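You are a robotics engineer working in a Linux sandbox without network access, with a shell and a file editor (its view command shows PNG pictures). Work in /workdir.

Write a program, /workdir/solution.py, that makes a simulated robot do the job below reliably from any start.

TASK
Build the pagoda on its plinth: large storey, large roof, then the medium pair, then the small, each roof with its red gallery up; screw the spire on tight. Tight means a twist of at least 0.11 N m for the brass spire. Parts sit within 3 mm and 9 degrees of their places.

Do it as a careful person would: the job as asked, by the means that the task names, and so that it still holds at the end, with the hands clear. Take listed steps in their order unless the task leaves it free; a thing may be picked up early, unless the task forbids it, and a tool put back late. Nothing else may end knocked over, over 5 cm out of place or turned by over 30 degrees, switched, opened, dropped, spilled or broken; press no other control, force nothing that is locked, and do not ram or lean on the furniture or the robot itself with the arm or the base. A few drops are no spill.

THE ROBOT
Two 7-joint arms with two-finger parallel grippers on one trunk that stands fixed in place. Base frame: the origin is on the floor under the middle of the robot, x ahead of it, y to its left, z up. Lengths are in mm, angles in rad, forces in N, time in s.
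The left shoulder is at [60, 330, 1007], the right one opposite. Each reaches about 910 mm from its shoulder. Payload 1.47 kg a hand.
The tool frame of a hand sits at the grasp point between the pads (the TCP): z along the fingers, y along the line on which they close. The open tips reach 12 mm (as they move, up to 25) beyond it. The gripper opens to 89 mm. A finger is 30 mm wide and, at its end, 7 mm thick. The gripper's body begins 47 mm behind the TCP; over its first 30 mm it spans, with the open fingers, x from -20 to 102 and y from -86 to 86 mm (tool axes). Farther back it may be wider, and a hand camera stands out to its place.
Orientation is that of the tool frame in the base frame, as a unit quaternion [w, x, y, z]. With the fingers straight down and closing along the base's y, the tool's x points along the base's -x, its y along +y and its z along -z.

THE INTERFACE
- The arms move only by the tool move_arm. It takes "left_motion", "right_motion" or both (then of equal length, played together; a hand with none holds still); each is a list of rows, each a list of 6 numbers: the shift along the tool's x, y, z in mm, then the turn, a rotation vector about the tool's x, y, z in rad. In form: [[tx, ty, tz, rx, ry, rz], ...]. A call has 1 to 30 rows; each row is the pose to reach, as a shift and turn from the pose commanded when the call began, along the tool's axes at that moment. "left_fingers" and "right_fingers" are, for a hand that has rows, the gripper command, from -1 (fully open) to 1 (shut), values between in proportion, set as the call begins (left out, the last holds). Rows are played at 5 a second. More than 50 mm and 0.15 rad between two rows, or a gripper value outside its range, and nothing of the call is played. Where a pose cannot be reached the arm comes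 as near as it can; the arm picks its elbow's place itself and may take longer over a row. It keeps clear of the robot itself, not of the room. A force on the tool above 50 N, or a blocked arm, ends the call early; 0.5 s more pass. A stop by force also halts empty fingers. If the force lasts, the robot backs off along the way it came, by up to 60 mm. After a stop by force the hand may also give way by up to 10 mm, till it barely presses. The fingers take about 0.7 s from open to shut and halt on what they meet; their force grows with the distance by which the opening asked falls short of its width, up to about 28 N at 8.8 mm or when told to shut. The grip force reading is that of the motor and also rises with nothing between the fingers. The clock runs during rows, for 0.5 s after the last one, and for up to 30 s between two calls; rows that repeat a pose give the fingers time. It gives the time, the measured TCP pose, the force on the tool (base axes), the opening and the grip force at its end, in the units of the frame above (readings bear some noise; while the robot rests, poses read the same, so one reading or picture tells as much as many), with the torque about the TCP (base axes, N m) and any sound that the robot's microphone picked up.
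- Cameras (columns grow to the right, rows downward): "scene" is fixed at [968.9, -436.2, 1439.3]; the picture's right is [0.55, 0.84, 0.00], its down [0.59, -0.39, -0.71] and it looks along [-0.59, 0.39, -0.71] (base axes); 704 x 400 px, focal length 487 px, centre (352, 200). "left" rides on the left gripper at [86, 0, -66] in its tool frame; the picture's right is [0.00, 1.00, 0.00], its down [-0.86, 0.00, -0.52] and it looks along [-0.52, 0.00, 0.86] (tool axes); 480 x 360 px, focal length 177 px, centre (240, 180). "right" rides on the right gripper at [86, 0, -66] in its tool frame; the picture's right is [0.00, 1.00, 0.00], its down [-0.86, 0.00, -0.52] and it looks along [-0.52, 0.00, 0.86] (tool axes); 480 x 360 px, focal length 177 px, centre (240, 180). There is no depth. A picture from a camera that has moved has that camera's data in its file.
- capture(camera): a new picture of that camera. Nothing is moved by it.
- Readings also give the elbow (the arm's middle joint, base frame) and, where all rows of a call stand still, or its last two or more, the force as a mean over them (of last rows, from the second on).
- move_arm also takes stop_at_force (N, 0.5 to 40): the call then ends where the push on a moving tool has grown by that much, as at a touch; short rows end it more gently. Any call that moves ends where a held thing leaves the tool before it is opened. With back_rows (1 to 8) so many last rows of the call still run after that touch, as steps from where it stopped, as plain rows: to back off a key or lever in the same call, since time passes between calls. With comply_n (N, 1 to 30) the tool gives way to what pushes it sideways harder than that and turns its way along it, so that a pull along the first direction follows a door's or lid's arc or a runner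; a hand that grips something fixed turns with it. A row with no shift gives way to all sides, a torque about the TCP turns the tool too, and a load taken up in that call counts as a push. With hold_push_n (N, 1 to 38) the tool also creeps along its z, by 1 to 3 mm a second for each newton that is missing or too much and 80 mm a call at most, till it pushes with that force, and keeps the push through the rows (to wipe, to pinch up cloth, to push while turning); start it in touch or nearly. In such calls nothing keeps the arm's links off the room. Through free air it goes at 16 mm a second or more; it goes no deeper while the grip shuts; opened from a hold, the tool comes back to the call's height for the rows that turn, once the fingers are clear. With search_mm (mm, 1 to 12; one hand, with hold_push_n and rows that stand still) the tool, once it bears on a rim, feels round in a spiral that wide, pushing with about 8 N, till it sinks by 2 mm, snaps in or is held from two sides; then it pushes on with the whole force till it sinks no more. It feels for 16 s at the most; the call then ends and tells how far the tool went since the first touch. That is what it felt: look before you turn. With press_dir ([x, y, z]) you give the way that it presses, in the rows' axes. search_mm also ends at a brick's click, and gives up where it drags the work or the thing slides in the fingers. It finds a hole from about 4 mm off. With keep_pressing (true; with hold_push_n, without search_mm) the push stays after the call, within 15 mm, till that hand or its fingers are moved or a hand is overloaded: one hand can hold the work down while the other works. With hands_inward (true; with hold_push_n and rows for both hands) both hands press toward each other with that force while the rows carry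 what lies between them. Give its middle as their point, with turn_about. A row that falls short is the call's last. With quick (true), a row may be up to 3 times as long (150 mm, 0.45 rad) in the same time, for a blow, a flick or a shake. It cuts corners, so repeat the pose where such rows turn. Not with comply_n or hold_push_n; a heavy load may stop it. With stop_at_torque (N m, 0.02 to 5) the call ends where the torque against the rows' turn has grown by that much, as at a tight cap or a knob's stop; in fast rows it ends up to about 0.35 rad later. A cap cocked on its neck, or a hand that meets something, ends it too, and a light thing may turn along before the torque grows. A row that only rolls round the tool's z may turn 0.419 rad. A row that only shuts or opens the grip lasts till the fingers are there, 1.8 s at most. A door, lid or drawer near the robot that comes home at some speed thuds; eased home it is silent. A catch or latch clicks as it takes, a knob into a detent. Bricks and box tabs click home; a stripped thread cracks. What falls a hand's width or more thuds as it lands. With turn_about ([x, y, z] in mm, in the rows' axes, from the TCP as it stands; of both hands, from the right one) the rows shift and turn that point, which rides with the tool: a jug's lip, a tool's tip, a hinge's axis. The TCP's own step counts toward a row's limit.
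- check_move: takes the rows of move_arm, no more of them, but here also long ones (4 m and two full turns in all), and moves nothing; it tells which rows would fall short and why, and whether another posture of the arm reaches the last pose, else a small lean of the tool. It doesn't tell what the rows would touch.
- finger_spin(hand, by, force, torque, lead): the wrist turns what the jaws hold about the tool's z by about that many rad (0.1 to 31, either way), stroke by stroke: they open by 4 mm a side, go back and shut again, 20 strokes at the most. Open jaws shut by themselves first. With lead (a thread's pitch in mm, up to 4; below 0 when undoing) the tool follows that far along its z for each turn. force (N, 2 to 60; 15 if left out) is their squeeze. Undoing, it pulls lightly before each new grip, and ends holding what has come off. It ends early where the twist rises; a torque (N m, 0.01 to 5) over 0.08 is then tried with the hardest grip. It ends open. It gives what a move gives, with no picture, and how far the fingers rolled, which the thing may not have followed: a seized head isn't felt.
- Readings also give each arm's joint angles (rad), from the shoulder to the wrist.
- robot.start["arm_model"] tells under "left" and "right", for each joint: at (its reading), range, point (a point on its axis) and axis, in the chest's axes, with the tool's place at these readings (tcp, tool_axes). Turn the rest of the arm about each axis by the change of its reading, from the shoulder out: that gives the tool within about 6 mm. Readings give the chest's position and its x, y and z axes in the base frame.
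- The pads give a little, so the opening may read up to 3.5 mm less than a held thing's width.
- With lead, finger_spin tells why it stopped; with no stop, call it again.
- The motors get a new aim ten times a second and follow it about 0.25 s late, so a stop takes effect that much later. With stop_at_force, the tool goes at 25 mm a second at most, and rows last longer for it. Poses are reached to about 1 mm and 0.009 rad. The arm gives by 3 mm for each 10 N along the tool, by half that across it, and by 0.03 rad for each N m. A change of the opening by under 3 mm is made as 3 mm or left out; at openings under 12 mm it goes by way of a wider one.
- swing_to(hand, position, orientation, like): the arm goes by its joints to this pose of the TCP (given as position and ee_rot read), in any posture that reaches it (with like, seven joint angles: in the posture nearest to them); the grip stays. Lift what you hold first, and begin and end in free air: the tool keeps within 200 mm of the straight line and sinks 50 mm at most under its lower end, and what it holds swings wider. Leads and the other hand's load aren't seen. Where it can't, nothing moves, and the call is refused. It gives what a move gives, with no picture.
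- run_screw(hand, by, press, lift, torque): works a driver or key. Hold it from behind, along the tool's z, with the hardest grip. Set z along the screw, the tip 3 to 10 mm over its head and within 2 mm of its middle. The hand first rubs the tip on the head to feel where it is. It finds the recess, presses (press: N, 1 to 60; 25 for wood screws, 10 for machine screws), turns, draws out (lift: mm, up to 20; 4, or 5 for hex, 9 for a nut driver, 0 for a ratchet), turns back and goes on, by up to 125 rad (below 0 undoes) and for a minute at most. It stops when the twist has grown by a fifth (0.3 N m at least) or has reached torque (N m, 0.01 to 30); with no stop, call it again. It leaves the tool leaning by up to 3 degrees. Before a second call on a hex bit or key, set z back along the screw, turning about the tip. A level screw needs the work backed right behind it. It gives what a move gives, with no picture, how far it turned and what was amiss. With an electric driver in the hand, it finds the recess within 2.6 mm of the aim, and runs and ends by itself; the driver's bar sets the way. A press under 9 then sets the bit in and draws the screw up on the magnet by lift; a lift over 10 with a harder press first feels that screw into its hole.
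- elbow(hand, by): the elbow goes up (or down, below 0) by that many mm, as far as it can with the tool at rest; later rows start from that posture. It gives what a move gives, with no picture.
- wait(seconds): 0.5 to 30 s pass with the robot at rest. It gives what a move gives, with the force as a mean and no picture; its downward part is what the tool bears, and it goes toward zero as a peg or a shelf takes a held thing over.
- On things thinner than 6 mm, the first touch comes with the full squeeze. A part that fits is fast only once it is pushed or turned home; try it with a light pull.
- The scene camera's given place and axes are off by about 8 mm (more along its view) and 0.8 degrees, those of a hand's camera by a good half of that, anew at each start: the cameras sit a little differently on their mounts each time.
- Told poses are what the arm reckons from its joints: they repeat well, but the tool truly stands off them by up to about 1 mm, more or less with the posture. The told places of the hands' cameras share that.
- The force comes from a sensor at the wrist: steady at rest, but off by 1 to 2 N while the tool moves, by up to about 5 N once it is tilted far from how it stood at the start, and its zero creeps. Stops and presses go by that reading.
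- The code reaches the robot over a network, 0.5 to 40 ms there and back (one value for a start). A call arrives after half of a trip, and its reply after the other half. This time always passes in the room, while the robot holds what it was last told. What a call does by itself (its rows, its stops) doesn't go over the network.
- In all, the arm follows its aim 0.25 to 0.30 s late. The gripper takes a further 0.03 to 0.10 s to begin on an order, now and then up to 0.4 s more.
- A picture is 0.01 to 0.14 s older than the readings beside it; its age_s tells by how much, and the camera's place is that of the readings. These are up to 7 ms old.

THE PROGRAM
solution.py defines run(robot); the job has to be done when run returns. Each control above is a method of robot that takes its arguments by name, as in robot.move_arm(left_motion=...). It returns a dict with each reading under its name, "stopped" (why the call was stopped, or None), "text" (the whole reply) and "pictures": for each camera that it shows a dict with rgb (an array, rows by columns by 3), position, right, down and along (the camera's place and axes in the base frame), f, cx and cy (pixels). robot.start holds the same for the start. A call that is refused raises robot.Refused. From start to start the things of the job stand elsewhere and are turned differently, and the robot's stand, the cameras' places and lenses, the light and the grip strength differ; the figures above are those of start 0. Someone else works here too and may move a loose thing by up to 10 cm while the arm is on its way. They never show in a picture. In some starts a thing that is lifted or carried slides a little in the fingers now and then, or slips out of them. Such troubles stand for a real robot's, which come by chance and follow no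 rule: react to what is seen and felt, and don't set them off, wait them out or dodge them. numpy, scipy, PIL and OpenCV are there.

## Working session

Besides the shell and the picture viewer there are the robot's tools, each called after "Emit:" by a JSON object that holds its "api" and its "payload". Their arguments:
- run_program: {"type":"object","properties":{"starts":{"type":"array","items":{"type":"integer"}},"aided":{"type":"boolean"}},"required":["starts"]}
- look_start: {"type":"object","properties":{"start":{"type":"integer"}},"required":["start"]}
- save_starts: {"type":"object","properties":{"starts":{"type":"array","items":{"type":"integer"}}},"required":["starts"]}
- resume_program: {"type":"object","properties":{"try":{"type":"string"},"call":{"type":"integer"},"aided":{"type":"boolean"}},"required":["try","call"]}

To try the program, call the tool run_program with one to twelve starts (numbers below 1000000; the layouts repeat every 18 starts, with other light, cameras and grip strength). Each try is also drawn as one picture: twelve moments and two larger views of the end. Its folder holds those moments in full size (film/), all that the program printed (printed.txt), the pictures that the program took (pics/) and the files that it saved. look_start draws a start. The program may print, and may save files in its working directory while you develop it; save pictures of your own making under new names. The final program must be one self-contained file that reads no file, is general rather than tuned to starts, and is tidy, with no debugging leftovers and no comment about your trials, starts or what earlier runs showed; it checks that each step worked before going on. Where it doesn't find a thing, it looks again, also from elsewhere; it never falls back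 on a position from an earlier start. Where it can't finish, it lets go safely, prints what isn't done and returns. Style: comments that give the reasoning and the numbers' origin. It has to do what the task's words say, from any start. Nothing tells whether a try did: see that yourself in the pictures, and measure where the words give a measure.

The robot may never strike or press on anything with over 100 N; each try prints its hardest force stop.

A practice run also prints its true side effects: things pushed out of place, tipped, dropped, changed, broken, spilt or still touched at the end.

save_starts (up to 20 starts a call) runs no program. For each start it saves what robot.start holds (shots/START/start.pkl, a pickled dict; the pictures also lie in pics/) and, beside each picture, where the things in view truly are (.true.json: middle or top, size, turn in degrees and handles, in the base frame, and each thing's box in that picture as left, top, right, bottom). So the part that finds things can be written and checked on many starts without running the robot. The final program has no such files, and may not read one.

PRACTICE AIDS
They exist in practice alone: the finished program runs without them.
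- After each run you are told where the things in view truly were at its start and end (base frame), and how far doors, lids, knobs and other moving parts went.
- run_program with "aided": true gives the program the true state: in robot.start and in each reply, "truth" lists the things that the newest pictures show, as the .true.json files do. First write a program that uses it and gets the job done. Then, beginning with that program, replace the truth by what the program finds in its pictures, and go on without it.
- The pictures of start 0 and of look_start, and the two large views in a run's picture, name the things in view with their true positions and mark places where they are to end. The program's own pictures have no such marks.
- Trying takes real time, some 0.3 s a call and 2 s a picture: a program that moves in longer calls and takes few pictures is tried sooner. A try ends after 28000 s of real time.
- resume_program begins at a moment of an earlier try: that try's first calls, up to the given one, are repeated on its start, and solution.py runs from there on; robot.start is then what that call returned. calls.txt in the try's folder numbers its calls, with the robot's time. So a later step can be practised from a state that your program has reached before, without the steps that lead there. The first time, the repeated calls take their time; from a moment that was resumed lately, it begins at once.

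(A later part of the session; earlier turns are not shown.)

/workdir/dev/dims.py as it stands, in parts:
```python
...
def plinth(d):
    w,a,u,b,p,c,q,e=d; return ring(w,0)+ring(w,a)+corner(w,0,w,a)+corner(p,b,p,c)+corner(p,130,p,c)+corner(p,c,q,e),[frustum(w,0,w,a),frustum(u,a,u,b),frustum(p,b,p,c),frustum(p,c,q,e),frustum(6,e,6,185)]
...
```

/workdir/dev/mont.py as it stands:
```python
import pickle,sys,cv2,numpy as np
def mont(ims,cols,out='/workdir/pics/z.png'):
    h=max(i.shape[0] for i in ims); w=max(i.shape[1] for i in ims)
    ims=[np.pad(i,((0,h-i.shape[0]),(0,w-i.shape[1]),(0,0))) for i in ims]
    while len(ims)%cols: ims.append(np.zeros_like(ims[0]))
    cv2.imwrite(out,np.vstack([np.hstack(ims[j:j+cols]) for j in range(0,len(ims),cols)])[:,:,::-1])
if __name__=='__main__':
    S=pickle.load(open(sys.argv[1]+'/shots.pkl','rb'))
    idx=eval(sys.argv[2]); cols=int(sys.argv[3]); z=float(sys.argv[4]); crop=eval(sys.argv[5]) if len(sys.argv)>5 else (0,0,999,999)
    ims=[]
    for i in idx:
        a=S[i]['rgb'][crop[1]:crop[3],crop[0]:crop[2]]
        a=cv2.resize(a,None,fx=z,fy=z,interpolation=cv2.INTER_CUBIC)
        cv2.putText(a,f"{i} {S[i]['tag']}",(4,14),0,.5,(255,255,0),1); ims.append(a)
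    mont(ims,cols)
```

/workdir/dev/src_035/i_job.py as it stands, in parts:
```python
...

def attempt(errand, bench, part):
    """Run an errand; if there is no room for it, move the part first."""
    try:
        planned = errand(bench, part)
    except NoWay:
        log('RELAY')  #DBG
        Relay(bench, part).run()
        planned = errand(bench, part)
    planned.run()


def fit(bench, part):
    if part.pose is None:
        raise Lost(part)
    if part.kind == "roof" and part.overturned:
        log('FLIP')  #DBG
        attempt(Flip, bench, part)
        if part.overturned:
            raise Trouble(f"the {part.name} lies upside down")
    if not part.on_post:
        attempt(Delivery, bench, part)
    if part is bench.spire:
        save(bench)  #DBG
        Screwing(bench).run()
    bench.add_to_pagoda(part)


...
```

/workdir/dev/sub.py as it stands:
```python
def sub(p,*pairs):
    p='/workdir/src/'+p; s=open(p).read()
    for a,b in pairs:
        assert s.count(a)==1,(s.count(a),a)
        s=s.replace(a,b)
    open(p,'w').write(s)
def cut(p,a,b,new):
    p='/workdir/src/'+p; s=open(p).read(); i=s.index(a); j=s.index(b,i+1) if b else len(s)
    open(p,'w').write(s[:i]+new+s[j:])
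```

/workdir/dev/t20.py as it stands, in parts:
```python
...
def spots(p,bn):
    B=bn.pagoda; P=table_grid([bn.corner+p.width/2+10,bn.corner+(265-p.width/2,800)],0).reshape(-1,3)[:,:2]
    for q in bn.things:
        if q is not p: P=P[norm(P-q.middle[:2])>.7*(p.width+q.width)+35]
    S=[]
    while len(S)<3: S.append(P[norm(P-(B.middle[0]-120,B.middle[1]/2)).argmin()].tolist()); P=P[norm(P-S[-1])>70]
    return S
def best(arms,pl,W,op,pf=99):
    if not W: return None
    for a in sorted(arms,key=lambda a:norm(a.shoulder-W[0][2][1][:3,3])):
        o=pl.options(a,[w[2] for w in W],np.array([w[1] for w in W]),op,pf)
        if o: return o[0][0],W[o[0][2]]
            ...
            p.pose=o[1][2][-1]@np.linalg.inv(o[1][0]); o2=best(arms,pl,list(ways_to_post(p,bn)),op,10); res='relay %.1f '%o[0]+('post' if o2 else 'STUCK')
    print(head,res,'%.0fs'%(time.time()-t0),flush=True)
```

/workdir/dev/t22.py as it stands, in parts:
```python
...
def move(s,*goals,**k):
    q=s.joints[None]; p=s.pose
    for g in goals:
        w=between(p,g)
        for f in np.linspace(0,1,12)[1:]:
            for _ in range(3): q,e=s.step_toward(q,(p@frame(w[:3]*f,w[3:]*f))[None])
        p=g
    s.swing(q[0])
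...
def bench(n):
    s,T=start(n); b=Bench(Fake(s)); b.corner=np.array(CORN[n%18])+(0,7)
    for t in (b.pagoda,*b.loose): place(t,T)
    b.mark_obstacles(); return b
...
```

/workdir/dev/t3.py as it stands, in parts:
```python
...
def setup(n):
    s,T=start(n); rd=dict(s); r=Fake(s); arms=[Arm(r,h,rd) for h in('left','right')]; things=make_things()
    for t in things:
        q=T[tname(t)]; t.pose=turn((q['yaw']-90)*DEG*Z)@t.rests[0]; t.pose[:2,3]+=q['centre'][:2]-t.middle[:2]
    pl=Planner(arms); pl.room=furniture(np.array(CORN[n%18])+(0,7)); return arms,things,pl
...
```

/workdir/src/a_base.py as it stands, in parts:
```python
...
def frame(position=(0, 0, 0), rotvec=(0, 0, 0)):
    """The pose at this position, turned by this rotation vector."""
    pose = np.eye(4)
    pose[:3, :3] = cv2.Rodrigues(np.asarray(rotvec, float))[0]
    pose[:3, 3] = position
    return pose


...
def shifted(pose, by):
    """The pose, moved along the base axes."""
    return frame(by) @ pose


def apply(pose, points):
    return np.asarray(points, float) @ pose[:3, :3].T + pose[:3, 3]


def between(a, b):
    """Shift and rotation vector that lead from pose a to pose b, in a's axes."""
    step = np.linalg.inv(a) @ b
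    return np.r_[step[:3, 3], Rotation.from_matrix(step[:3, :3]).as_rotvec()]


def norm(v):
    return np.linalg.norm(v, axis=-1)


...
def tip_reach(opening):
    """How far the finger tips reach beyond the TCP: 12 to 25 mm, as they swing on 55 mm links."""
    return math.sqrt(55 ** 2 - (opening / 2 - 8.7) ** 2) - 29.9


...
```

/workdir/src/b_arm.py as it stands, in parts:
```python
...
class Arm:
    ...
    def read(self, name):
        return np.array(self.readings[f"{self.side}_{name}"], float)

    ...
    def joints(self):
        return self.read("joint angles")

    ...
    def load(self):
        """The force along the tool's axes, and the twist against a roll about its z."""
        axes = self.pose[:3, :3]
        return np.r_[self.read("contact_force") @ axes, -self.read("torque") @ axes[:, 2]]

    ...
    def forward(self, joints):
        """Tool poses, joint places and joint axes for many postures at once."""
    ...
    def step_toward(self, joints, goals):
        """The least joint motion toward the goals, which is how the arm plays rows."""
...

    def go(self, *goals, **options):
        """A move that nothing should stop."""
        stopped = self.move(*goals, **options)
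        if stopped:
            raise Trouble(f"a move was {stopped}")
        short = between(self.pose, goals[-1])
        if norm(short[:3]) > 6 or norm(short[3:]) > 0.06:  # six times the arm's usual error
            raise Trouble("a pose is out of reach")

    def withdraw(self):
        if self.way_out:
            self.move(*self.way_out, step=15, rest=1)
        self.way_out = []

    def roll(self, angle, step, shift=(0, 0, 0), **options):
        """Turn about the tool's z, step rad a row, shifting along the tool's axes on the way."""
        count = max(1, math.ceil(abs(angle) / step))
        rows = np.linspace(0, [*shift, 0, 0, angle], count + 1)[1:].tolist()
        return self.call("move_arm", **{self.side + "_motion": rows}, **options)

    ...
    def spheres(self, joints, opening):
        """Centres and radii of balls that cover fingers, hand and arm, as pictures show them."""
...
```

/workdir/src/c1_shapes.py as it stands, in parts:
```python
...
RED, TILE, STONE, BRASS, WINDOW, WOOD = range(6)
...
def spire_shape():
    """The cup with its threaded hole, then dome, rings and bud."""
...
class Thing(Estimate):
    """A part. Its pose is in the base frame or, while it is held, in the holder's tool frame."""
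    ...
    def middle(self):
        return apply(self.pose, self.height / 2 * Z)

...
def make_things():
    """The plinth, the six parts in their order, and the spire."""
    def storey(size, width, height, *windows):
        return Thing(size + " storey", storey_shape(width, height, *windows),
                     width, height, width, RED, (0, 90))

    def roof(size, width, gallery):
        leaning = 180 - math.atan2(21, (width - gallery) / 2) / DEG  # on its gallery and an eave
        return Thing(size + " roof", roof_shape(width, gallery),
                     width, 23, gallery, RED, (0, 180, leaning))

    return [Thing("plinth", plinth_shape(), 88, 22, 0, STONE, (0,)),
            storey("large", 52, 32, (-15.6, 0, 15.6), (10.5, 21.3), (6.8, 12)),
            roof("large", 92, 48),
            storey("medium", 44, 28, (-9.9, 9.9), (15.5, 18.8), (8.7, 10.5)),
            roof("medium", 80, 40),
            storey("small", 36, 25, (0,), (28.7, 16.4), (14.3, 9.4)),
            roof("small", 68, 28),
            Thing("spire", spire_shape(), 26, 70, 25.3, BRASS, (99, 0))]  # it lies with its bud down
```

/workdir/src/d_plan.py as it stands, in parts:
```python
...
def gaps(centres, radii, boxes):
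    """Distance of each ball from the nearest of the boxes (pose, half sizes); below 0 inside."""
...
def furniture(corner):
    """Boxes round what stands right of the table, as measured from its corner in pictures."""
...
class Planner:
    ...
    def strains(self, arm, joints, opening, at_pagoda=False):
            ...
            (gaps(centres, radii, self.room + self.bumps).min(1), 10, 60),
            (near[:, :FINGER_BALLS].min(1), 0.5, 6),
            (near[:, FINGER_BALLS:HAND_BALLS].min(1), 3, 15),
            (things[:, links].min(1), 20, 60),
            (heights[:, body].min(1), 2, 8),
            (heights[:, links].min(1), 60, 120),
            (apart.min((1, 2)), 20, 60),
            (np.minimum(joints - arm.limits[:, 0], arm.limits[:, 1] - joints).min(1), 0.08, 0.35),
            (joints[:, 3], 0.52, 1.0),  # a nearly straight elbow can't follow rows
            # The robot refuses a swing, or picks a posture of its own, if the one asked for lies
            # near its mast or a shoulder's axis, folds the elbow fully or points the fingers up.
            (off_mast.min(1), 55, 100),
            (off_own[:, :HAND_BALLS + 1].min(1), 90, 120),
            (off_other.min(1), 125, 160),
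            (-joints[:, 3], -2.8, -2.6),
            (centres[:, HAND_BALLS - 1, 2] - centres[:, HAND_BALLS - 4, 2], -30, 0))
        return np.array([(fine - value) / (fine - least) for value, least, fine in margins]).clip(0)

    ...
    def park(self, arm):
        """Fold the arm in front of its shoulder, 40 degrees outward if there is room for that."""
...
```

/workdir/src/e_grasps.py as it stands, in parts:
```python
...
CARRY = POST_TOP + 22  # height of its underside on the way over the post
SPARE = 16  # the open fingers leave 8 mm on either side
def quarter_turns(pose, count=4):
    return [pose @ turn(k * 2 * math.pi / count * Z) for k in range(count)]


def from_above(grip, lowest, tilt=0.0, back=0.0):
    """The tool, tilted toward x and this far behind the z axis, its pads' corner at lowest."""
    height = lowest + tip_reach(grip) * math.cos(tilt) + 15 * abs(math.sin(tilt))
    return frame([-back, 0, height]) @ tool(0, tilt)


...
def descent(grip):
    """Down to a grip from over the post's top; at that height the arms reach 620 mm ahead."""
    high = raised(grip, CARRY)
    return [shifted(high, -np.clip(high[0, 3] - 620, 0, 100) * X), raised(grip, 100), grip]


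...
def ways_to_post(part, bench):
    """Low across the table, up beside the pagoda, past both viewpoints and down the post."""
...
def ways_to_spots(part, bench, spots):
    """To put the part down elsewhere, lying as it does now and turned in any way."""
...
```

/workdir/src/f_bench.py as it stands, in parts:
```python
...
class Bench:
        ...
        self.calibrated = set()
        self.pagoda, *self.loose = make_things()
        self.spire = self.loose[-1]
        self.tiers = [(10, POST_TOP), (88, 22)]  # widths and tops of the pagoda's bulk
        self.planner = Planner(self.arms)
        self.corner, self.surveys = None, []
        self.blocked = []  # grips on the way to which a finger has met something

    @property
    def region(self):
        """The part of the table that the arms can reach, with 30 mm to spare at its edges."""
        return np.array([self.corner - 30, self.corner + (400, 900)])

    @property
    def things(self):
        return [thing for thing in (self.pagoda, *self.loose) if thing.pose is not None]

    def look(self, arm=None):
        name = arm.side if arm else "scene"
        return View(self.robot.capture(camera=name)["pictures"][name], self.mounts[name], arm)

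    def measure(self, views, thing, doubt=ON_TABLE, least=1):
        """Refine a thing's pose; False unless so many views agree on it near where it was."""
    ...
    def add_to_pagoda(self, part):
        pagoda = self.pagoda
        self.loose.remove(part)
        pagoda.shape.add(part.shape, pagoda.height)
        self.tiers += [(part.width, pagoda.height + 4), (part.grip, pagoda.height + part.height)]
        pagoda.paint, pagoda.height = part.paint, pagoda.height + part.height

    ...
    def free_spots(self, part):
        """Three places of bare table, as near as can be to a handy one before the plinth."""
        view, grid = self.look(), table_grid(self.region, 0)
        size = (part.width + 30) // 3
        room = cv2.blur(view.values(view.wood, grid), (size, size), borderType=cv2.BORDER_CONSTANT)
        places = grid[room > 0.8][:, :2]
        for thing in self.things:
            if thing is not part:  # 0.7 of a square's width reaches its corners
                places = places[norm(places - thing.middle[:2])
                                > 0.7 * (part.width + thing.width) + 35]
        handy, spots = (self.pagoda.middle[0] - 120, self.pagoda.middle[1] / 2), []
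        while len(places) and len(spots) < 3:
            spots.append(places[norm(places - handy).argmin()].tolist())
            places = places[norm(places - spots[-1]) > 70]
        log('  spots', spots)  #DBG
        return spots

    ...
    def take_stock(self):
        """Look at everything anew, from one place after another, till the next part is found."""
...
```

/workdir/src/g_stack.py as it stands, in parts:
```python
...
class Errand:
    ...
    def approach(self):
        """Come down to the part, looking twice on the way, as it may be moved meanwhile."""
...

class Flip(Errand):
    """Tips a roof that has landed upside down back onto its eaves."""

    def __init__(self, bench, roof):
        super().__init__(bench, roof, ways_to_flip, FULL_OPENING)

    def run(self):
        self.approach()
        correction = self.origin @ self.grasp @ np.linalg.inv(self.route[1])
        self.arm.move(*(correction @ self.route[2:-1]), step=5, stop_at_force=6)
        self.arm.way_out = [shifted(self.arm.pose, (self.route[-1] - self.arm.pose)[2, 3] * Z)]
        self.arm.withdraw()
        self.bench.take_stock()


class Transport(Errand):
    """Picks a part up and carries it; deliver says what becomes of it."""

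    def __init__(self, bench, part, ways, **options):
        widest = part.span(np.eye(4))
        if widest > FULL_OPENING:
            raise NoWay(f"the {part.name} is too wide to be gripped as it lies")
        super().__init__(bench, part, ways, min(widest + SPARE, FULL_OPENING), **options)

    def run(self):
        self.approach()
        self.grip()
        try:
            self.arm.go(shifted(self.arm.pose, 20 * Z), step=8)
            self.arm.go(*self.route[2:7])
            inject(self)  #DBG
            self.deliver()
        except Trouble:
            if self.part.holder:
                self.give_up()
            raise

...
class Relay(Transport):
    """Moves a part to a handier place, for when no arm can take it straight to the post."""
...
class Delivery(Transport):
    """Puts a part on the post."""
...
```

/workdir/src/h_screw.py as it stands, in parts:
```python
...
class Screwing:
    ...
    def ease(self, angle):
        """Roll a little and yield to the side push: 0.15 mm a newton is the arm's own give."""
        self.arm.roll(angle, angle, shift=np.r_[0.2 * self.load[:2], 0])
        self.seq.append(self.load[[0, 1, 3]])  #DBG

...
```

```bash
cd /workdir && cat > dev/t23.py <<'E'
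import sys; sys.path.insert(0,'/workdir/dev')
import data; from data import *
from t3 import *
import types
st=pickle.load(open('runs/041_start116/states.pkl','rb'))[151]
arms,things,pl=setup(8); B=things[0]
print('corner est',st['corner'])
for t in things:
    if t.name in st['things']: t.pose=np.array(st['things'][t.name][0])
    elif t is not B: B.height+=t.height
p=things[5]; bn=types.SimpleNamespace(pagoda=B,corner=np.array(st['corner']))
W=list(ways_to_post(p,bn)); g,c,route=W[151]
a=arms[1]; room=furniture(bn.corner)
sw=pickle.load(open('runs/041_start116/swings.pkl','rb'))
for s in sw:
    if abs(s[2][0]+1.06)<.01: print(s); q=np.array(s[3])[None]
for leg in range(8):
    w=between(route[leg],route[leg+1]); n=1+int(max(norm(w[:3])/25,norm(w[3:])/.15))
    for k in range(1,n+1):
        goal=route[leg]@frame(w[:3]*k/n,w[3:]*k/n)
        for _ in range(3): q,e=a.step_toward(q,goal[None])
        c,r=a.spheres(q,52); G=gaps(c,r,room)[0]
        print(leg,k,goal[:3,3].round(),q[0],G.min().round(),G.argmin(), a.forward(q)[1][0,3].round())
q=np.array([[-0.496,0.536,0.922,1.927,-0.504,1.161,0.065]]); c,r=a.spheres(q,36); print(gaps(c,r,room)[0,20:], c[0,20:], a.forward(q)[0][0,:3,3], a.forward(q)[1][0])
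E
OMP_NUM_THREADS=1 python3 dev/t23.py
```

```text
corner est [378.0, -279.0]
['right', [-0.464, -0.531, 0.845, 2.251, 0.29, 1.909, -0.805], [-1.0587489127657106, -0.22240061021659233, 1.3165577007306828, 1.9663105244253263, 0.06408261346778414, 1.3777038587827164, -0.8348478389087637], [-1.005, -0.168, 1.288, 1.96, 0.014, 1.382, -0.791], [-0.126, -0.853, -0.34, 2.358, -0.257, 1.604, -1.761]]
0 1 [ 467. -210.  982.] [-1.01 -0.15  1.31  2.02  0.    1.32 -0.77] 53.0 25 [  87. -276. 1299.]
0 2 [ 467. -210.  961.] [-1.04 -0.11  1.36  2.06 -0.04  1.26 -0.73] 50.0 25 [  95. -287. 1300.]
0 3 [ 467. -210.  940.] [-1.09  0.    1.44  2.1  -0.14  1.21 -0.64] 39.0 26 [ 110. -312. 1300.]
0 4 [ 467. -210.  918.] [-1.04  0.17  1.44  2.13 -0.31  1.18 -0.5 ] 23.0 26 [ 133. -351. 1295.]
0 5 [ 467. -210.  897.] [-0.94  0.22  1.35  2.16 -0.38  1.14 -0.44] 18.0 26 [ 147. -362. 1290.]
1 1 [ 467. -210.  877.] [-0.88  0.28  1.28  2.18 -0.44  1.1  -0.39] 15.0 26 [ 160. -371. 1285.]
1 2 [ 467. -210.  857.] [-0.82  0.33  1.22  2.19 -0.5   1.07 -0.35] 13.0 27 [ 172. -378. 1279.]
1 3 [ 467. -210.  837.] [-0.77  0.38  1.17  2.21 -0.56  1.04 -0.3 ] 6.0 27 [ 185. -384. 1272.]
1 4 [ 467. -210.  817.] [-0.72  0.43  1.11  2.22 -0.62  1.   -0.26] 0.0 27 [ 198. -388. 1264.]
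1 5 [ 467. -210.  797.] [-0.67  0.47  1.05  2.22 -0.67  0.97 -0.22] -4.0 27 [ 211. -392. 1256.]
2 1 [ 467. -210.  818.] [-0.72  0.42  1.11  2.22 -0.61  1.   -0.26] 1.0 27 [ 198. -388. 1265.]
2 2 [ 467. -210.  839.] [-0.77  0.37  1.17  2.21 -0.55  1.04 -0.31] 7.0 27 [ 184. -383. 1273.]
3 1 [ 488. -205.  839.] [-0.67  0.45  1.08  2.1  -0.56  1.09 -0.17] -4.0 27 [ 206. -386. 1261.]
3 2 [ 509. -199.  839.] [-0.58  0.51  1.    2.   -0.56  1.14 -0.05] -5.0 27 [ 225. -386. 1248.]
3 3 [ 530. -194.  839.] [-0.51  0.57  0.94  1.89 -0.55  1.18  0.07] -8.0 28 [ 243. -383. 1236.]
3 4 [ 552. -188.  839.] [-0.45  0.63  0.89  1.78 -0.53  1.21  0.18] -11.0 28 [ 258. -379. 1224.]
3 5 [ 573. -183.  839.] [-0.39  0.69  0.84  1.67 -0.51  1.25  0.3 ] -17.0 29 [ 273. -374. 1211.]
4 1 [ 585. -171.  839.] [-0.34  0.73  0.81  1.6  -0.48  1.26  0.42] -18.0 29 [ 282. -367. 1202.]
4 2 [ 597. -159.  839.] [-0.29  0.76  0.78  1.53 -0.46  1.27  0.55] -21.0 30 [ 290. -360. 1194.]
4 3 [ 609. -148.  839.] [-0.25  0.79  0.75  1.46 -0.43  1.27  0.68] -29.0 30 [ 298. -353. 1185.]
4 4 [ 621. -136.  839.] [-0.21  0.83  0.72  1.39 -0.4   1.28  0.8 ] -34.0 30 [ 304. -345. 1177.]
4 5 [ 634. -125.  839.] [-0.16  0.86  0.7   1.33 -0.38  1.27  0.93] -35.0 30 [ 310. -337. 1169.]
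5 1 [ 638. -112.  839.] [-0.14  0.86  0.68  1.32 -0.35  1.24  1.07] -31.0 30 [ 311. -332. 1168.]
5 2 [ 641. -100.  839.] [-0.12  0.86  0.66  1.32 -0.32  1.21  1.21] -28.0 32 [ 311. -327. 1167.]
5 3 [645. -88. 839.] [-0.09  0.86  0.64  1.32 -0.29  1.17  1.36] -28.0 32 [ 311. -322. 1167.]
5 4 [649. -75. 839.] [-0.07  0.85  0.62  1.32 -0.27  1.13  1.5 ] -29.0 32 [ 311. -316. 1167.]
5 5 [653. -63. 839.] [-0.04  0.85  0.59  1.32 -0.25  1.09  1.65] -29.0 32 [ 310. -310. 1168.]
6 1 [653. -63. 862.] [-0.04  0.82  0.6   1.29 -0.24  1.14  1.65] -24.0 32 [ 305. -309. 1175.]
6 2 [653. -63. 886.] [-0.04  0.8   0.61  1.26 -0.23  1.19  1.65] -19.0 32 [ 301. -309. 1180.]
6 3 [653. -63. 910.] [-0.03  0.78  0.62  1.22 -0.22  1.24  1.65] -14.0 32 [ 298. -307. 1185.]
6 4 [653. -63. 933.] [-0.02  0.77  0.62  1.17 -0.21  1.3   1.65] -10.0 32 [ 295. -305. 1188.]
6 5 [653. -63. 957.] [-0.01  0.76  0.62  1.11 -0.21  1.37  1.65] -6.0 32 [ 293. -302. 1190.]
6 6 [653. -63. 980.] [ 0.    0.76  0.63  1.04 -0.21  1.43  1.66] -3.0 32 [ 293. -298. 1190.]
6 7 [ 653.  -63. 1004.] [ 0.03  0.77  0.62  0.95 -0.21  1.51  1.66] -1.0 32 [ 294. -293. 1188.]
7 1 [ 636.  -44. 1004.] [ 0.03  0.72  0.64  1.04 -0.2   1.46  1.7 ] 5.0 32 [ 284. -293. 1199.]
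7 2 [ 620.  -26. 1004.] [ 0.03  0.68  0.65  1.12 -0.19  1.43  1.73] 10.0 32 [ 276. -291. 1209.]
7 3 [ 603.   -8. 1004.] [ 0.04  0.65  0.67  1.18 -0.18  1.39  1.77] 15.0 32 [ 268. -288. 1216.]
7 4 [ 586.   11. 1004.] [ 0.06  0.62  0.68  1.23 -0.17  1.37  1.81] 20.0 32 [ 261. -285. 1222.]
[ 93.41 111.46 125.37 131.7  102.47  40.27  14.73  -1.35   0.65  19.75  34.81  58.3   42.56 130.61 137.37] [[ 540.6  -177.24  954.69]
 [ 548.84 -171.81  998.59]
 [ 557.07 -166.37 1042.5 ]
 [ 565.31 -160.93 1086.4 ]
 [ 490.16 -188.53 1095.5 ]
 [ 544.09 -256.78 1093.83]
 [ 512.73 -282.27 1123.28]
 [ 473.94 -298.35 1152.96]
 [ 417.8  -292.45 1183.18]
 [ 380.25 -310.1  1212.82]
 [ 355.19 -352.74 1234.14]
 [ 331.7  -388.54 1254.54]
 [ 347.44 -431.41 1234.2 ]
 [ 259.39 -441.71 1212.18]
 [ 232.63 -368.82 1246.77]] [ 518.63 -191.74  837.61] [[  60.2  -330.   1007.  ]
 [  60.2  -330.   1007.  ]
 [ 191.78 -401.19 1258.89]
 [ 235.78 -377.4  1242.7 ]
 [ 505.66 -208.15 1095.02]
 [ 505.66 -208.15 1095.02]
 [ 545.98 -173.66  983.78]]
```

```bash
cd /workdir && cat > solution.py <<'E'
import numpy as np
from scipy.spatial.transform import Rotation
def run(robot):
    s = robot.start
    show = lambda s: print({k[6:]: s[k] for k in s if k.startswith('right_')}, s.get('stopped'))
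    show(s)
    R = Rotation.from_quat(np.roll(s['right_ee_rot'], -1)).as_matrix()
    up = R.T @ [0, 0, 1.]
    rows = [[*(up * h), 0, 0, 0] for h in (6.7, 13.3, 20)]
    print(robot.check_move(right_motion=rows)['text'])
    robot.capture(camera='right'); robot.capture(camera='scene')
    o = robot.move_arm(right_motion=rows); show(o)
    robot.capture(camera='right'); robot.capture(camera='scene')
    show(robot.wait(seconds=1))
E
```

```text
(no output)
```

Emit:
{"api": "resume_program", "payload": {"try": "041_start117", "call": 186}}

```text
start 117: the program ran to its end; ended at 354 s after 7 calls; force stops 0; side effects: pagoda storey small is still touched; picture: runs/043_start117/film.png
truly, at the start (base frame, mm): pagoda plinth middle [662.0, -100.0, 853.0], turned -118.0 degrees; large pagoda storey middle [552.0, -163.0, 776.0], turned -90.0 degrees; large pagoda roof middle [647.0, 50.0, 772.0], turned -72.0 degrees; medium pagoda storey middle [543.0, 76.0, 774.0], turned 148.0 degrees; medium pagoda roof middle [686.0, -222.0, 772.0], turned 4.0 degrees; small pagoda storey middle [571.0, -275.0, 772.0], turned -42.0 degrees; small pagoda roof middle [543.0, -83.0, 772.0], turned -165.0 degrees; brass spire middle [541.0, 202.0, 769.0], turned -40.0 degrees; fabric mist bottle middle [710.0, -554.0, 1191.0], turned -100.0 degrees
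truly, at the end (base frame, mm): pagoda plinth middle [663.0, -100.0, 853.0], turned -118.0 degrees; large pagoda storey middle [663.0, -101.0, 798.0], turned -28.0 degrees; large pagoda roof middle [663.0, -101.0, 825.0], turned -118.0 degrees; medium pagoda storey middle [663.0, -100.0, 851.0], turned 153.0 degrees; medium pagoda roof middle [663.0, -101.0, 876.0], turned -28.0 degrees; small pagoda storey middle [635.0, -166.0, 797.0], turned 174.0 degrees; small pagoda roof middle [543.0, -83.0, 772.0], turned -165.0 degrees; brass spire middle [541.0, 202.0, 769.0], turned -40.0 degrees; cassette middle [795.0, -130.0, 764.0], turned -100.0 degrees; cassette middle [790.0, -260.0, 764.0], turned -82.0 degrees; cassette middle [880.0, -255.0, 764.0], turned -95.0 degrees; right bench drawer middle [689.0, 35.0, 645.0], slid to 0.0 (shut 0.0, open 320.0); paperback book middle [805.0, 40.0, 768.0], turned -84.0 degrees; new paperback middle [808.0, 42.0, 782.0], turned -97.0 degrees; disc player open catch middle [950.0, -120.0, 807.0], slid to -0.0 (shut 0.0, open 6.0); eject key middle [821.0, -484.0, 905.0], slid to -0.0 (shut 0.0, open 8.0)
truly, parts that move: right bench drawer slides from 0 (shut) to 320 (open) mm: 0 at the start, 0 to 0 on the way, 0 at the end; radio volume dial turns from 0 (shut) to 270 (open) degrees: 0 at the start, 0 to 0 on the way, 0 at the end; eject key slides from 0 (shut) to 8 (open) mm: -0 at the start, -0 to -0 on the way, -0 at the end; radio rewind key slides from 0 (shut) to 2 (open) mm: -0 at the start, -0 to -0 on the way, -0 at the end; disc player open catch slides from 0 (shut) to 6 (open) mm: -0 at the start, -0 to -0 on the way, -0 at the end; disc player lid turns from 0 (shut) to 100 (open) degrees: 0.1 at the start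, 0.1 to 0.1 on the way, 0.1 at the end; radio play key slides from 0 (shut) to 2 (open) mm: -0 at the start, -0 to -0 on the way, -0 at the end; cassette tray slides from 0 (shut) to 86 (open) mm: 0.3 at the start, 0.3 to 0.3 on the way, 0.3 at the end
{'position': [628.6, -171.9, 805.4], 'ee_rot': [0.024, 0.725, 0.642, 0.247], 'contact_force': [0.3, 0.9, 7.4], 'mean force': [-0.16, 0.88, 5.97], 'torque': [-0.14, -0.14, -0.1], 'width': 35.9, 'grip_force': 27.1, 'joint angles': [-0.145, 0.482, 0.419, 2.164, 0.248, 0.075, -1.506], 'elbow': [239.1, -335.2, 1245.1]} None
every row is in reach
{'position': [626.5, -172.3, 819.6], 'ee_rot': [0.02, 0.726, 0.642, 0.243], 'contact_force': [-0.9, 1.0, 0.1], 'torque': [-0.11, -0.1, -0.1], 'width': 35.9, 'grip_force': 27.4, 'joint angles': [-0.154, 0.438, 0.424, 2.168, 0.251, 0.122, -1.496], 'elbow': [228.9, -334.0, 1252.1]} None
{'position': [626.4, -172.1, 819.6], 'ee_rot': [0.02, 0.726, 0.642, 0.243], 'contact_force': [-0.9, 1.0, 0.2], 'mean force': [-0.93, 1.02, 0.06], 'torque': [-0.11, -0.1, -0.1], 'width': 35.9, 'grip_force': 27.0, 'joint angles': [-0.154, 0.438, 0.424, 2.168, 0.251, 0.122, -1.496], 'elbow': [228.9, -334.0, 1252.1]} None
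```

```bash
cd /workdir && cp -r src dev/src_041 && python3 - <<'E'
import sys; sys.path.insert(0,'dev')
from sub import *
sub('b_arm.py',('''    def go(self, *goals, **options):
        """A move that nothing should stop."""''','''    def go(self, *goals, slack=6, **options):
        """A move that nothing should stop, and that errs by slack times the usual at most."""'''),
('''        if norm(short[:3]) > 6 or norm(short[3:]) > 0.06:  # six times the arm's usual error''',
 '''        if norm(short[:3]) > slack or norm(short[3:]) > 0.01 * slack:'''))
sub('g_stack.py',('''            self.arm.go(shifted(self.arm.pose, 20 * Z), step=8)
''','''            # Squaring a part, the pads may press it on the table, which springs the arm.
            self.arm.go(shifted(self.arm.pose, 20 * Z), step=8, slack=15)
'''))
sub('d_plan.py',('''            (joints[:, 3], 0.52, 1.0),  # a nearly straight elbow can't follow rows
''','''            (joints[:, 3], 0.52, 1.0),  # a nearly straight elbow can't follow rows
            # With the upper arm upright and a quarter turned, the elbow may veer either way.
            (np.hypot(joints[:, 1], np.cos(joints[:, 2])), 0.3, 0.5),
'''))
sub('c1_shapes.py',('''            roof("small", 68, 28),
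            Thing("spire", spire_shape(), 26, 70, 25.3, BRASS, (99, 0))]  # it lies with its bud down''','''            roof("small", 68, 28),
            Thing("spire", spire_shape(), 26, 70, 25.3, BRASS, (99, 0))]  # 99: on cup and bud'''))
E
cat dev/t22.py; (OMP_NUM_THREADS=1 timeout 550 python3 dev/t20.py "[66,72,13]" > /tmp/a.txt &  OMP_NUM_THREADS=1 timeout 550 python3 dev/t20.py "[39,58]"; wait; cat /tmp/a.txt)
```

```text
"""survey moves offline, all saved starts"""
import sys; sys.path.insert(0,'/workdir/dev')
import data; from data import *
from t3 import *
last=[]; data.log=lambda *a: last.append(a)
def move(s,*goals,**k):
    q=s.joints[None]; p=s.pose
    for g in goals:
        w=between(p,g)
        for f in np.linspace(0,1,12)[1:]:
            for _ in range(3): q,e=s.step_toward(q,(p@frame(w[:3]*f,w[3:]*f))[None])
        p=g
    s.swing(q[0])
Arm.move=move; Bench.look=lambda *a: None
def bench(n):
    s,T=start(n); b=Bench(Fake(s)); b.corner=np.array(CORN[n%18])+(0,7)
    for t in (b.pagoda,*b.loose): place(t,T)
    b.mark_obstacles(); return b
if __name__=='__main__':
  for n in eval(sys.argv[1]):
    b=bench(n); pl=b.planner; out=[]; t0=time.time()
    def do(name,f):
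        try: r=f(); out.append('%s %s%.1f+%.1f'%(name,last[-1][1][0],last[-1][3],last[-1][5])); return r
        except Trouble: out.append(name+' NONE    ')
    pl.edge_away(b.arms[1]); out.append('%.1f>%.1f'%(last[-1][2][0],last[-1][2].min()))
    for a in b.arms:
        do('p',lambda: pl.park(pl.other(a))); pl.active=a; do('o',lambda: b.overlook(b.pagoda.middle,a))
    if len(sys.argv)>2:
      for p in list(b.loose):
        e=do('|',lambda: Delivery(b,p))
        if e: e.arm.move(*e.route,e.route[-2])
        if p is b.spire: p.pose=b.pagoda.pose@frame(178*Z); p.on_post=True; e and e.arm.move(e.route[-1]@frame(-70*Z))
        else: b.add_to_pagoda(p)
      e=do('| S',lambda: Screwing(b))
      if e: e.arm.move(*e.route[:3]); R=routes_to_eaves(b.pagoda); do('H',lambda: pl.take(pl.options(e.helper,R,0,FULL_OPENING,1)))
    print('%2d'%n,*out,'%.0fs'%(time.time()-t0),flush=True)
 39 L3  spire              r 86 a-166 x494 NONE 10s
 58 L4  medium roof        r176 a -21 x825 NONE 12s
 66 L12 spire              r 79 a-111 x541 NONE 9s
 72 L0  spire              r 98 a   2 x710 NONE 11s
 13 L13 spire              r167 a -52 x785 NONE 4s
```

```bash
cd /workdir && python3 - <<'E'
import sys; sys.path.insert(0,'dev')
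from sub import *
open('src/e_grasps.py','a').write('''

def ways_to_shove(part, bench):
    """To push a part that can't be gripped 80 mm into the open, with the shut fingers' flat."""
    outline = apply(part.pose, part.shape.edges[:, :3])
    obstacles = bench.planner.pagoda + bench.planner.loose
    for lane in quarter_turns(frame([*part.middle[:2], TABLE_Z]), 24):  # along each lane's y
        shifts = np.linspace(20, 80, 4)[:, None, None] * lane[:3, 1]
        room = gaps(outline + shifts, 0, obstacles).min(1)
        landing = apply(lane, 80 * Y)[:2]
        if room.min() < 0 or min(landing - bench.corner) < 70:
            continue
        cost = norm(landing - bench.handy_spot) / 100 - min(room[-1], 50) / 25
        behind = apply(np.linalg.inv(lane), outline)[:, 1].min() - 7  # a finger is 7 thick
        for tilt, aside in itertools.product(np.radians([-45, -25, 0, 25, 45]), (-12, 0, 12)):
            hand = from_above(0, 3, tilt, tip_reach(0) * math.sin(tilt) + aside)
            first, last = (lane @ frame((behind + y) * Y) @ hand for y in (-SPARE / 2, 80))
            yield (np.linalg.inv(part.pose) @ first, cost + 2 + abs(aside) / 12,
                   [*descent(first), last, shifted(last, CARRY * Z)])
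''')
cut('g_stack.py','class Flip(Errand):','    def run(self):\n        self.approach()\n        correction','''class Push(Errand):
    """Moves a part with the finger tips, and then looks how it has come to lie."""

''')
sub('g_stack.py',('''        self.arm.withdraw()
        self.bench.take_stock()

''','''        self.arm.withdraw()
        self.part.tumbled = True
        self.bench.take_stock()


class Flip(Push):
    """Tips a roof that has landed upside down back onto its eaves."""

    def __init__(self, bench, roof):
        super().__init__(bench, roof, ways_to_flip, FULL_OPENING)


class Shove(Push):
    """Slides a part out of a place where the open fingers have no room."""

    def __init__(self, bench, part):
        super().__init__(bench, part, ways_to_shove, 0)

'''))
sub('f_bench.py',('''    @property
    def things(self):''','''    @property
    def handy_spot(self):
        """A place before the plinth, and nearer the middle, that both arms reach with ease."""
        return self.pagoda.middle[:2] * (1, 0.5) - (120, 0)

    @property
    def things(self):'''),
('''as near as can be to a handy one before the plinth."""''','''as near as can be to the handy spot."""'''),
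('''        handy, spots = (self.pagoda.middle[0] - 120, self.pagoda.middle[1] / 2), []''','''        spots = []'''),
('norm(places - handy)','norm(places - self.handy_spot)'))
cut('i_job.py','def attempt(','def fit(','''def move_aside(bench, part):
    try:
        planned = Relay(bench, part)
    except NoWay:
        log('RELAY by shove')  #DBG
        planned = Shove(bench, part)
    planned.run()


def attempt(errand, bench, part):
    """Run an errand; if there is no room for it, move the part first."""
    try:
        planned = errand(bench, part)
    except NoWay:
        log('RELAY')  #DBG
        move_aside(bench, part)
        planned = errand(bench, part)
    planned.run()


''')
s=open('dev/t20.py').read()
s=s.replace("bn=types.SimpleNamespace(pagoda=B,","bn=types.SimpleNamespace(planner=pl,handy_spot=B.middle[:2]*(1,.5)-(120,0),pagoda=B,")
s=s.replace("""    print(head,res""","""        else:
            o=best(arms,pl,list(ways_to_shove(p,bn)),0)
            if o:
                p.pose=o[1][2][-2]@np.linalg.inv(o[1][0]); res='shove %.1f '%o[0]+('post' if best(arms,pl,list(ways_to_post(p,bn)),op,10) else 'relay' if best(arms,pl,list(ways_to_spots(p,bn,spots(p,bn))),op) else 'STUCK')
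    print(head,res""")
open('dev/t20.py','w').write(s)
E
(OMP_NUM_THREADS=1 timeout 570 python3 dev/t20.py "[66,72,13,39,58]" > /tmp/a.txt 2>&1 &  OMP_NUM_THREADS=1 timeout 570 python3 dev/t22.py "[8,3,5,12,6,10]" 1; wait; cat /tmp/a.txt)
```

```text
 8 0.4>0.0 p r0.1+0.3 o l0.7+0.0 p l0.1+0.0 o r0.3+0.4 | r2.5+0.0 | r1.1+0.4 | r1.5+0.0 | r1.9+0.0 | r1.9+0.0 | r2.3+0.3 | r1.8+0.0 | S r0.9+0.4 H l0.3+0.3 59s
 3 0.3>0.0 p r0.1+0.7 o l0.7+0.0 p l0.1+0.0 o r0.7+0.2 | r1.4+0.0 | r0.6+0.0 | r1.0+0.0 | r1.5+0.0 | r2.0+0.0 | r1.3+0.0 | l1.3+0.0 | S r0.9+0.4 H l0.2+0.0 64s
 5 0.0>0.0 p r0.1+0.4 o l0.3+0.0 p l0.2+0.4 o r1.3+0.4 | r1.4+0.0 | r1.6+0.3 | r2.9+0.0 | r0.9+0.0 | r1.0+0.0 | l0.7+0.0 | l3.5+0.3 | S l0.9+0.3 H r0.4+1.4 74s
12 0.0>0.0 p r0.1+0.4 o l0.3+0.0 p l0.2+0.2 o r1.3+0.5 | r1.6+0.0 | l0.7+0.0 | l1.3+0.1 | l0.9+0.0 | l4.1+0.0 | l0.9+0.0 | l2.1+0.0 | S l0.8+0.0 H r0.2+0.6 82s
 6 0.6>0.1 p r2.4+0.1 o l0.4+0.0 p l0.1+0.0 o r0.3+0.0 | r1.8+0.0 | r1.8+0.0 | r2.5+0.0 | r1.3+0.0 | r1.1+0.0 | r1.4+0.0 | r2.9+0.0 | S r0.8+0.0 H l1.6+0.0 75s
10 0.7>0.0 p r0.1+1.5 o l0.3+0.0 p l0.1+0.0 o r0.3+0.8 | r1.6+0.0 | r0.7+0.0 | r1.2+0.0 | r1.4+0.0 | r1.0+0.2 | r1.5+0.2 | l0.9+0.0 | S r0.9+2.0 H l0.5+0.3 66s
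 66 L12 spire              r 79 a-111 x541 shove 1.9 post 16s
 72 L0  spire              r 98 a   2 x710 NONE 14s
 13 L13 spire              r167 a -52 x785 shove 8.3 STUCK 14s
 39 L3  spire              r 86 a-166 x494 shove 1.1 post 20s
 58 L4  medium roof        r176 a -21 x825 shove 6.1 relay 18s
```

```bash
cd /workdir && cat > dev/t24.py <<'E'
"""sensitivity of planned routes to the swing's error"""
import sys; sys.path.insert(0,'/workdir/dev')
import data; from data import *
from t22 import *
for n in eval(sys.argv[1]):
    b=bench(n); pl=b.planner; out=[]
    for a in b.arms[::-1]: pl.park(a)
    for p in list(b.loose):
        try: e=Delivery(b,p)
        except Trouble: out.append('NONE'); b.add_to_pagoda(p); continue
        a=e.arm; R=[e.entry,*e.route]; q=a.joints+RANDOM.normal(0,.03,(12,7))*np.r_[0,np.ones(11)][:,None]; dev=0; g0=g1=1e3; sing=9
        off=np.array([frame(RANDOM.normal(0,3,3)*(k>0)) for k in range(12)])
        for u,v in zip(R,R[1:]):
            w=between(u,v); m=1+int(max(norm(w[:3])/25,norm(w[3:])/.15))
            for k in range(m+1):
                for _ in range(3): q,_e=a.step_toward(q,off@(u@frame(w[:3]*k/m,w[3:]*k/m)))
                c,r=a.spheres(q,50); G=gaps(c,r,pl.room).min(1); g0=min(g0,G[0]); g1=min(g1,G.min()); dev=max(dev,norm(c[:,-1]-c[0,-1]).max()); sing=min(sing,np.hypot(q[0,1],np.cos(q[0,2])))
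        out.append('%s %3.0f>%3.0f d%2.0f s%.2f|'%(a.side[0],g0,g1,dev,sing))
        a.move(*e.route,e.route[-2]); b.add_to_pagoda(p)
    print('%2d'%n,*out,flush=True)
E
(OMP_NUM_THREADS=1 timeout 570 python3 dev/t24.py "range(9)" > /tmp/a.txt 2>&1 &  OMP_NUM_THREADS=1 timeout 570 python3 dev/t24.py "range(9,18)"; wait; cat /tmp/a.txt); grep -E "^ ?(3[0-9][0-9]|4[0-9][0-9]) " runs/041_start109/log.txt | grep -v "   grip\|stroke" | cut -c1-220 | tail -50
```

```text
 9 l 204>200 d 9 s0.87| l 193>189 d10 s0.73| l 206>201 d 7 s0.71| r  31> 28 d 9 s0.95| r  44> 37 d12 s0.60| r 166>162 d11 s1.03| l 249>245 d14 s0.95|
10 l 128>121 d 7 s1.00| l 266>263 d 6 s1.00| l 289>286 d 5 s1.00| l  73> 69 d 7 s0.87| r  74> 69 d13 s0.59| r 131>127 d 6 s0.89| l 303>299 d48 s0.70|
11 l 160>157 d 8 s1.01| l 247>239 d 7 s0.86| l 292>285 d10 s0.93| l 133>129 d 8 s0.97| r  41> 38 d26 s0.51| l 286>279 d 9 s0.75| l 314>308 d13 s0.99|
12 l  84> 79 d17 s0.44| l 280>275 d 9 s0.58| l 150>145 d 8 s0.93| l  98> 97 d 6 s0.86| l  26> 23 d18 s0.89| l 287>279 d 8 s0.79| l 317>311 d10 s0.99|
13 l 140>138 d 7 s1.01| l 248>239 d 7 s0.96| l 248>242 d 6 s0.99| l 112>110 d 9 s0.91| r  46> 43 d 7 s0.86| l 251>250 d 7 s0.92| l 177>174 d 7 s0.52|
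14 l 393>389 d 9 s1.00| l 377>374 d13 s1.02| l 400>395 d10 s0.97| l 139>136 d13 s0.68| l 191>185 d13 s0.68| l  48> 42 d12 s1.02| l 408>405 d 7 s0.83|
15 l  72> 65 d10 s0.80| l 153>150 d 7 s0.98| l 162>158 d 5 s1.00| l  93> 88 d 9 s0.90| l  51> 46 d 7 s0.81| l 279>277 d 8 s0.97| l 318>314 d121 s0.69|
 0 r  72> 68 d11 s0.77| r 129>125 d 7 s0.99| r 134>129 d 9 s0.98| r  63> 59 d19 s0.79| r  50> 44 d10 s0.91| r 125>120 d10 s0.74| l 259>256 d10 s0.95|
 1 l 113>107 d16 s1.03| l 241>233 d12 s1.02| l 241>233 d10 s0.95| r  69> 64 d 8 s0.96| r  27> 22 d16 s0.40| r 142>138 d10 s0.95| r 128>125 d11 s1.03|
 2 r  65> 60 d 9 s0.84| r 139>136 d 6 s0.93| l 274>270 d 9 s0.99| r  48> 43 d 8 s0.92| r  63> 60 d10 s0.70| r 144>141 d 6 s0.95| r  87> 81 d12 s0.99|
 3 l 164>161 d 6 s0.88| l 225>223 d 6 s0.81| l 269>262 d 7 s1.02| l  57> 51 d 9 s1.02| l 115>109 d10 s1.01| l 225>223 d 6 s0.94| l 213>208 d10 s0.60|
 4 r  69> 65 d13 s0.94| r 113>111 d12 s0.91| l 287>281 d 9 s0.93| r  35> 30 d 9 s0.66| r  22> 18 d12 s0.89| r 157>154 d 9 s0.90| l 293>289 d 8 s0.93|
 5 l 115>111 d 8 s0.83| l 312>310 d 6 s1.00| l 335>331 d 8 s0.98| l  69> 63 d 7 s1.00| l 132>128 d11 s0.96| l 319>315 d 6 s0.75| l  75> 69 d21 s0.38|
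 6 r  48> 40 d 9 s0.71| r  84> 82 d 7 s0.99| r  53> 46 d16 s0.56| r  62> 59 d11 s0.61| r  86> 84 d 8 s0.99| r 110>106 d11 s0.98| r  47> 42 d10 s1.03|
341  635      > move_arm stopped in row 7 (right hand): the torque grew by the amount asked; the commanded pose is now the measured one
347  642   tighten 25.3 [0.   0.38 0.39] 
351  648   plan left 2 0.15 [ 0.13 -0.94 -0.47  2.35 -0.38  1.67 -0.55] 0.21
358  660   saw plinth [0.65] res [0.22] moved [ 1.  -1.2 -0.7] [-0.   0.3 -0.9]
358  660   on post? spire 0.76/0.4 [ -0.   0. -21.] n 0.61/0.8 [-2.  1. -4.] n
358  660 TROUBLE the spire is not where it should be
359  661   plan right 15 0.96 [ 0.86  0.78 -0.83  0.91  0.55  1.63  2.77] 0.23
368  672   saw plinth [0.6  0.58 0.67 0.68] res [0.4  0.45 0.75 0.46] moved [-1.6 -1.3 -2.6] [-0.1  0.4 -0.4]
368  672   on post? spire 0.71/0.9 [-1. -0. -1.] Y 0.69/0.8 [ 1.  2. -4.] Y 0.54/1.0 [1. 0. 1.] Y 0.59/0.8 [-2.  0. -4.] Y
368  672   state 368
368  672   plan right 1 0.29 [-0.17 -0.85 -0.32  2.36 -0.24  1.6   2.4 ] 0.42
371  679   plan left 1 0.11 [ 0.24 -0.99 -0.52  2.34 -0.43  1.71 -1.52] 0.0
372  683   plan right 20 5.66 [ 0.38  0.52  0.02  1.26 -0.01  1.36 -0.39] 0.21
378  690   saw plinth [0.63] res [0.12] moved [ 0.7  2.1 -1.3] [-0.1 -0.   0.7]
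378  690   on post? spire 0.55/0.9 [ 0. -0. -3.] Y 0.57/0.8 [-1. -6. -8.] Y
379  696   plan left 16 0.33 [ 0.74  0.43  0.21  2.14 -2.15  1.31 -0.52] 0.27
386  708   STEADY 68.0 [1.4 2.  0.6]
391  715   plan left 3 0.28 [ 0.05 -0.91 -0.43  2.35 -0.34  1.65  0.44] 0.41
395  722 TROUBLE the spire is not where it should be
397  725   plan right 51 2.24 [ 0.15  0.01  0.42  1.68 -0.    1.45 -0.82] 0.0
406  734   saw plinth [0.6  0.52 0.58 0.69] res [0.37 0.46 0.54 0.45] moved [ 0.3 -1.1 -0.6] [-0.2 -0.1 -0.7]
406  734   on post? spire 0.73/0.7 [ 4. -1. -5.] Y 0.67/0.7 [ 7. -1. -9.] n 0.67/0.8 [ 7. -2. -6.] Y 0.61/0.8 [-0.  1. -4.] Y
406  734   state 406
406  734   plan right 3 0.43 [-0.91 -0.79  0.13  2.37  0.09  1.56 -0.12] 0.26
409  742   plan left 2 0.1 [ 0.21 -0.97 -0.51  2.34 -0.42  1.7  -0.5 ] 0.0
410  746   plan right 20 7.0 [ 0.25  0.53  0.21  1.25 -0.11  1.37 -0.33] 0.32
416  754   saw plinth [0.69] res [0.11] moved [-0.1  1.3 -1.1] [-0.1  0.   0.5]
416  754   on post? spire 0.62/0.9 [-0. -0.  0.] Y 0.55/0.8 [-1. -1. -4.] Y
417  759   plan left 47 0.45 [-0.15  0.86  0.22  1.44  1.45  1.46  0.85] 0.0
424  772   STEADY 68.0 [-0.4 -0.7 -2. ]
435  783      > move_arm stopped in row 2 (right hand): the torque grew by the amount asked; the commanded pose is now the measured one
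441  790   tighten 25.3 [0.   0.4  0.31] 
445  798   plan left 4 0.25 [-0.34 -0.81 -0.22  2.37 -0.16  1.57  1.25] 0.0
452  809   saw plinth [0.72] res [0.14] moved [ 0.9  0.7 -1. ] [ 0.   0.  -0.2]
452  809   on post? spire 0.63/0.9 [ 0. -0. -4.] Y 0.56/0.8 [-1. -1. -5.] Y
452  809   plan right 4 0.12 [-0.16 -0.85 -0.33  2.36 -0.24  1.6  -0.73] 0.37
```

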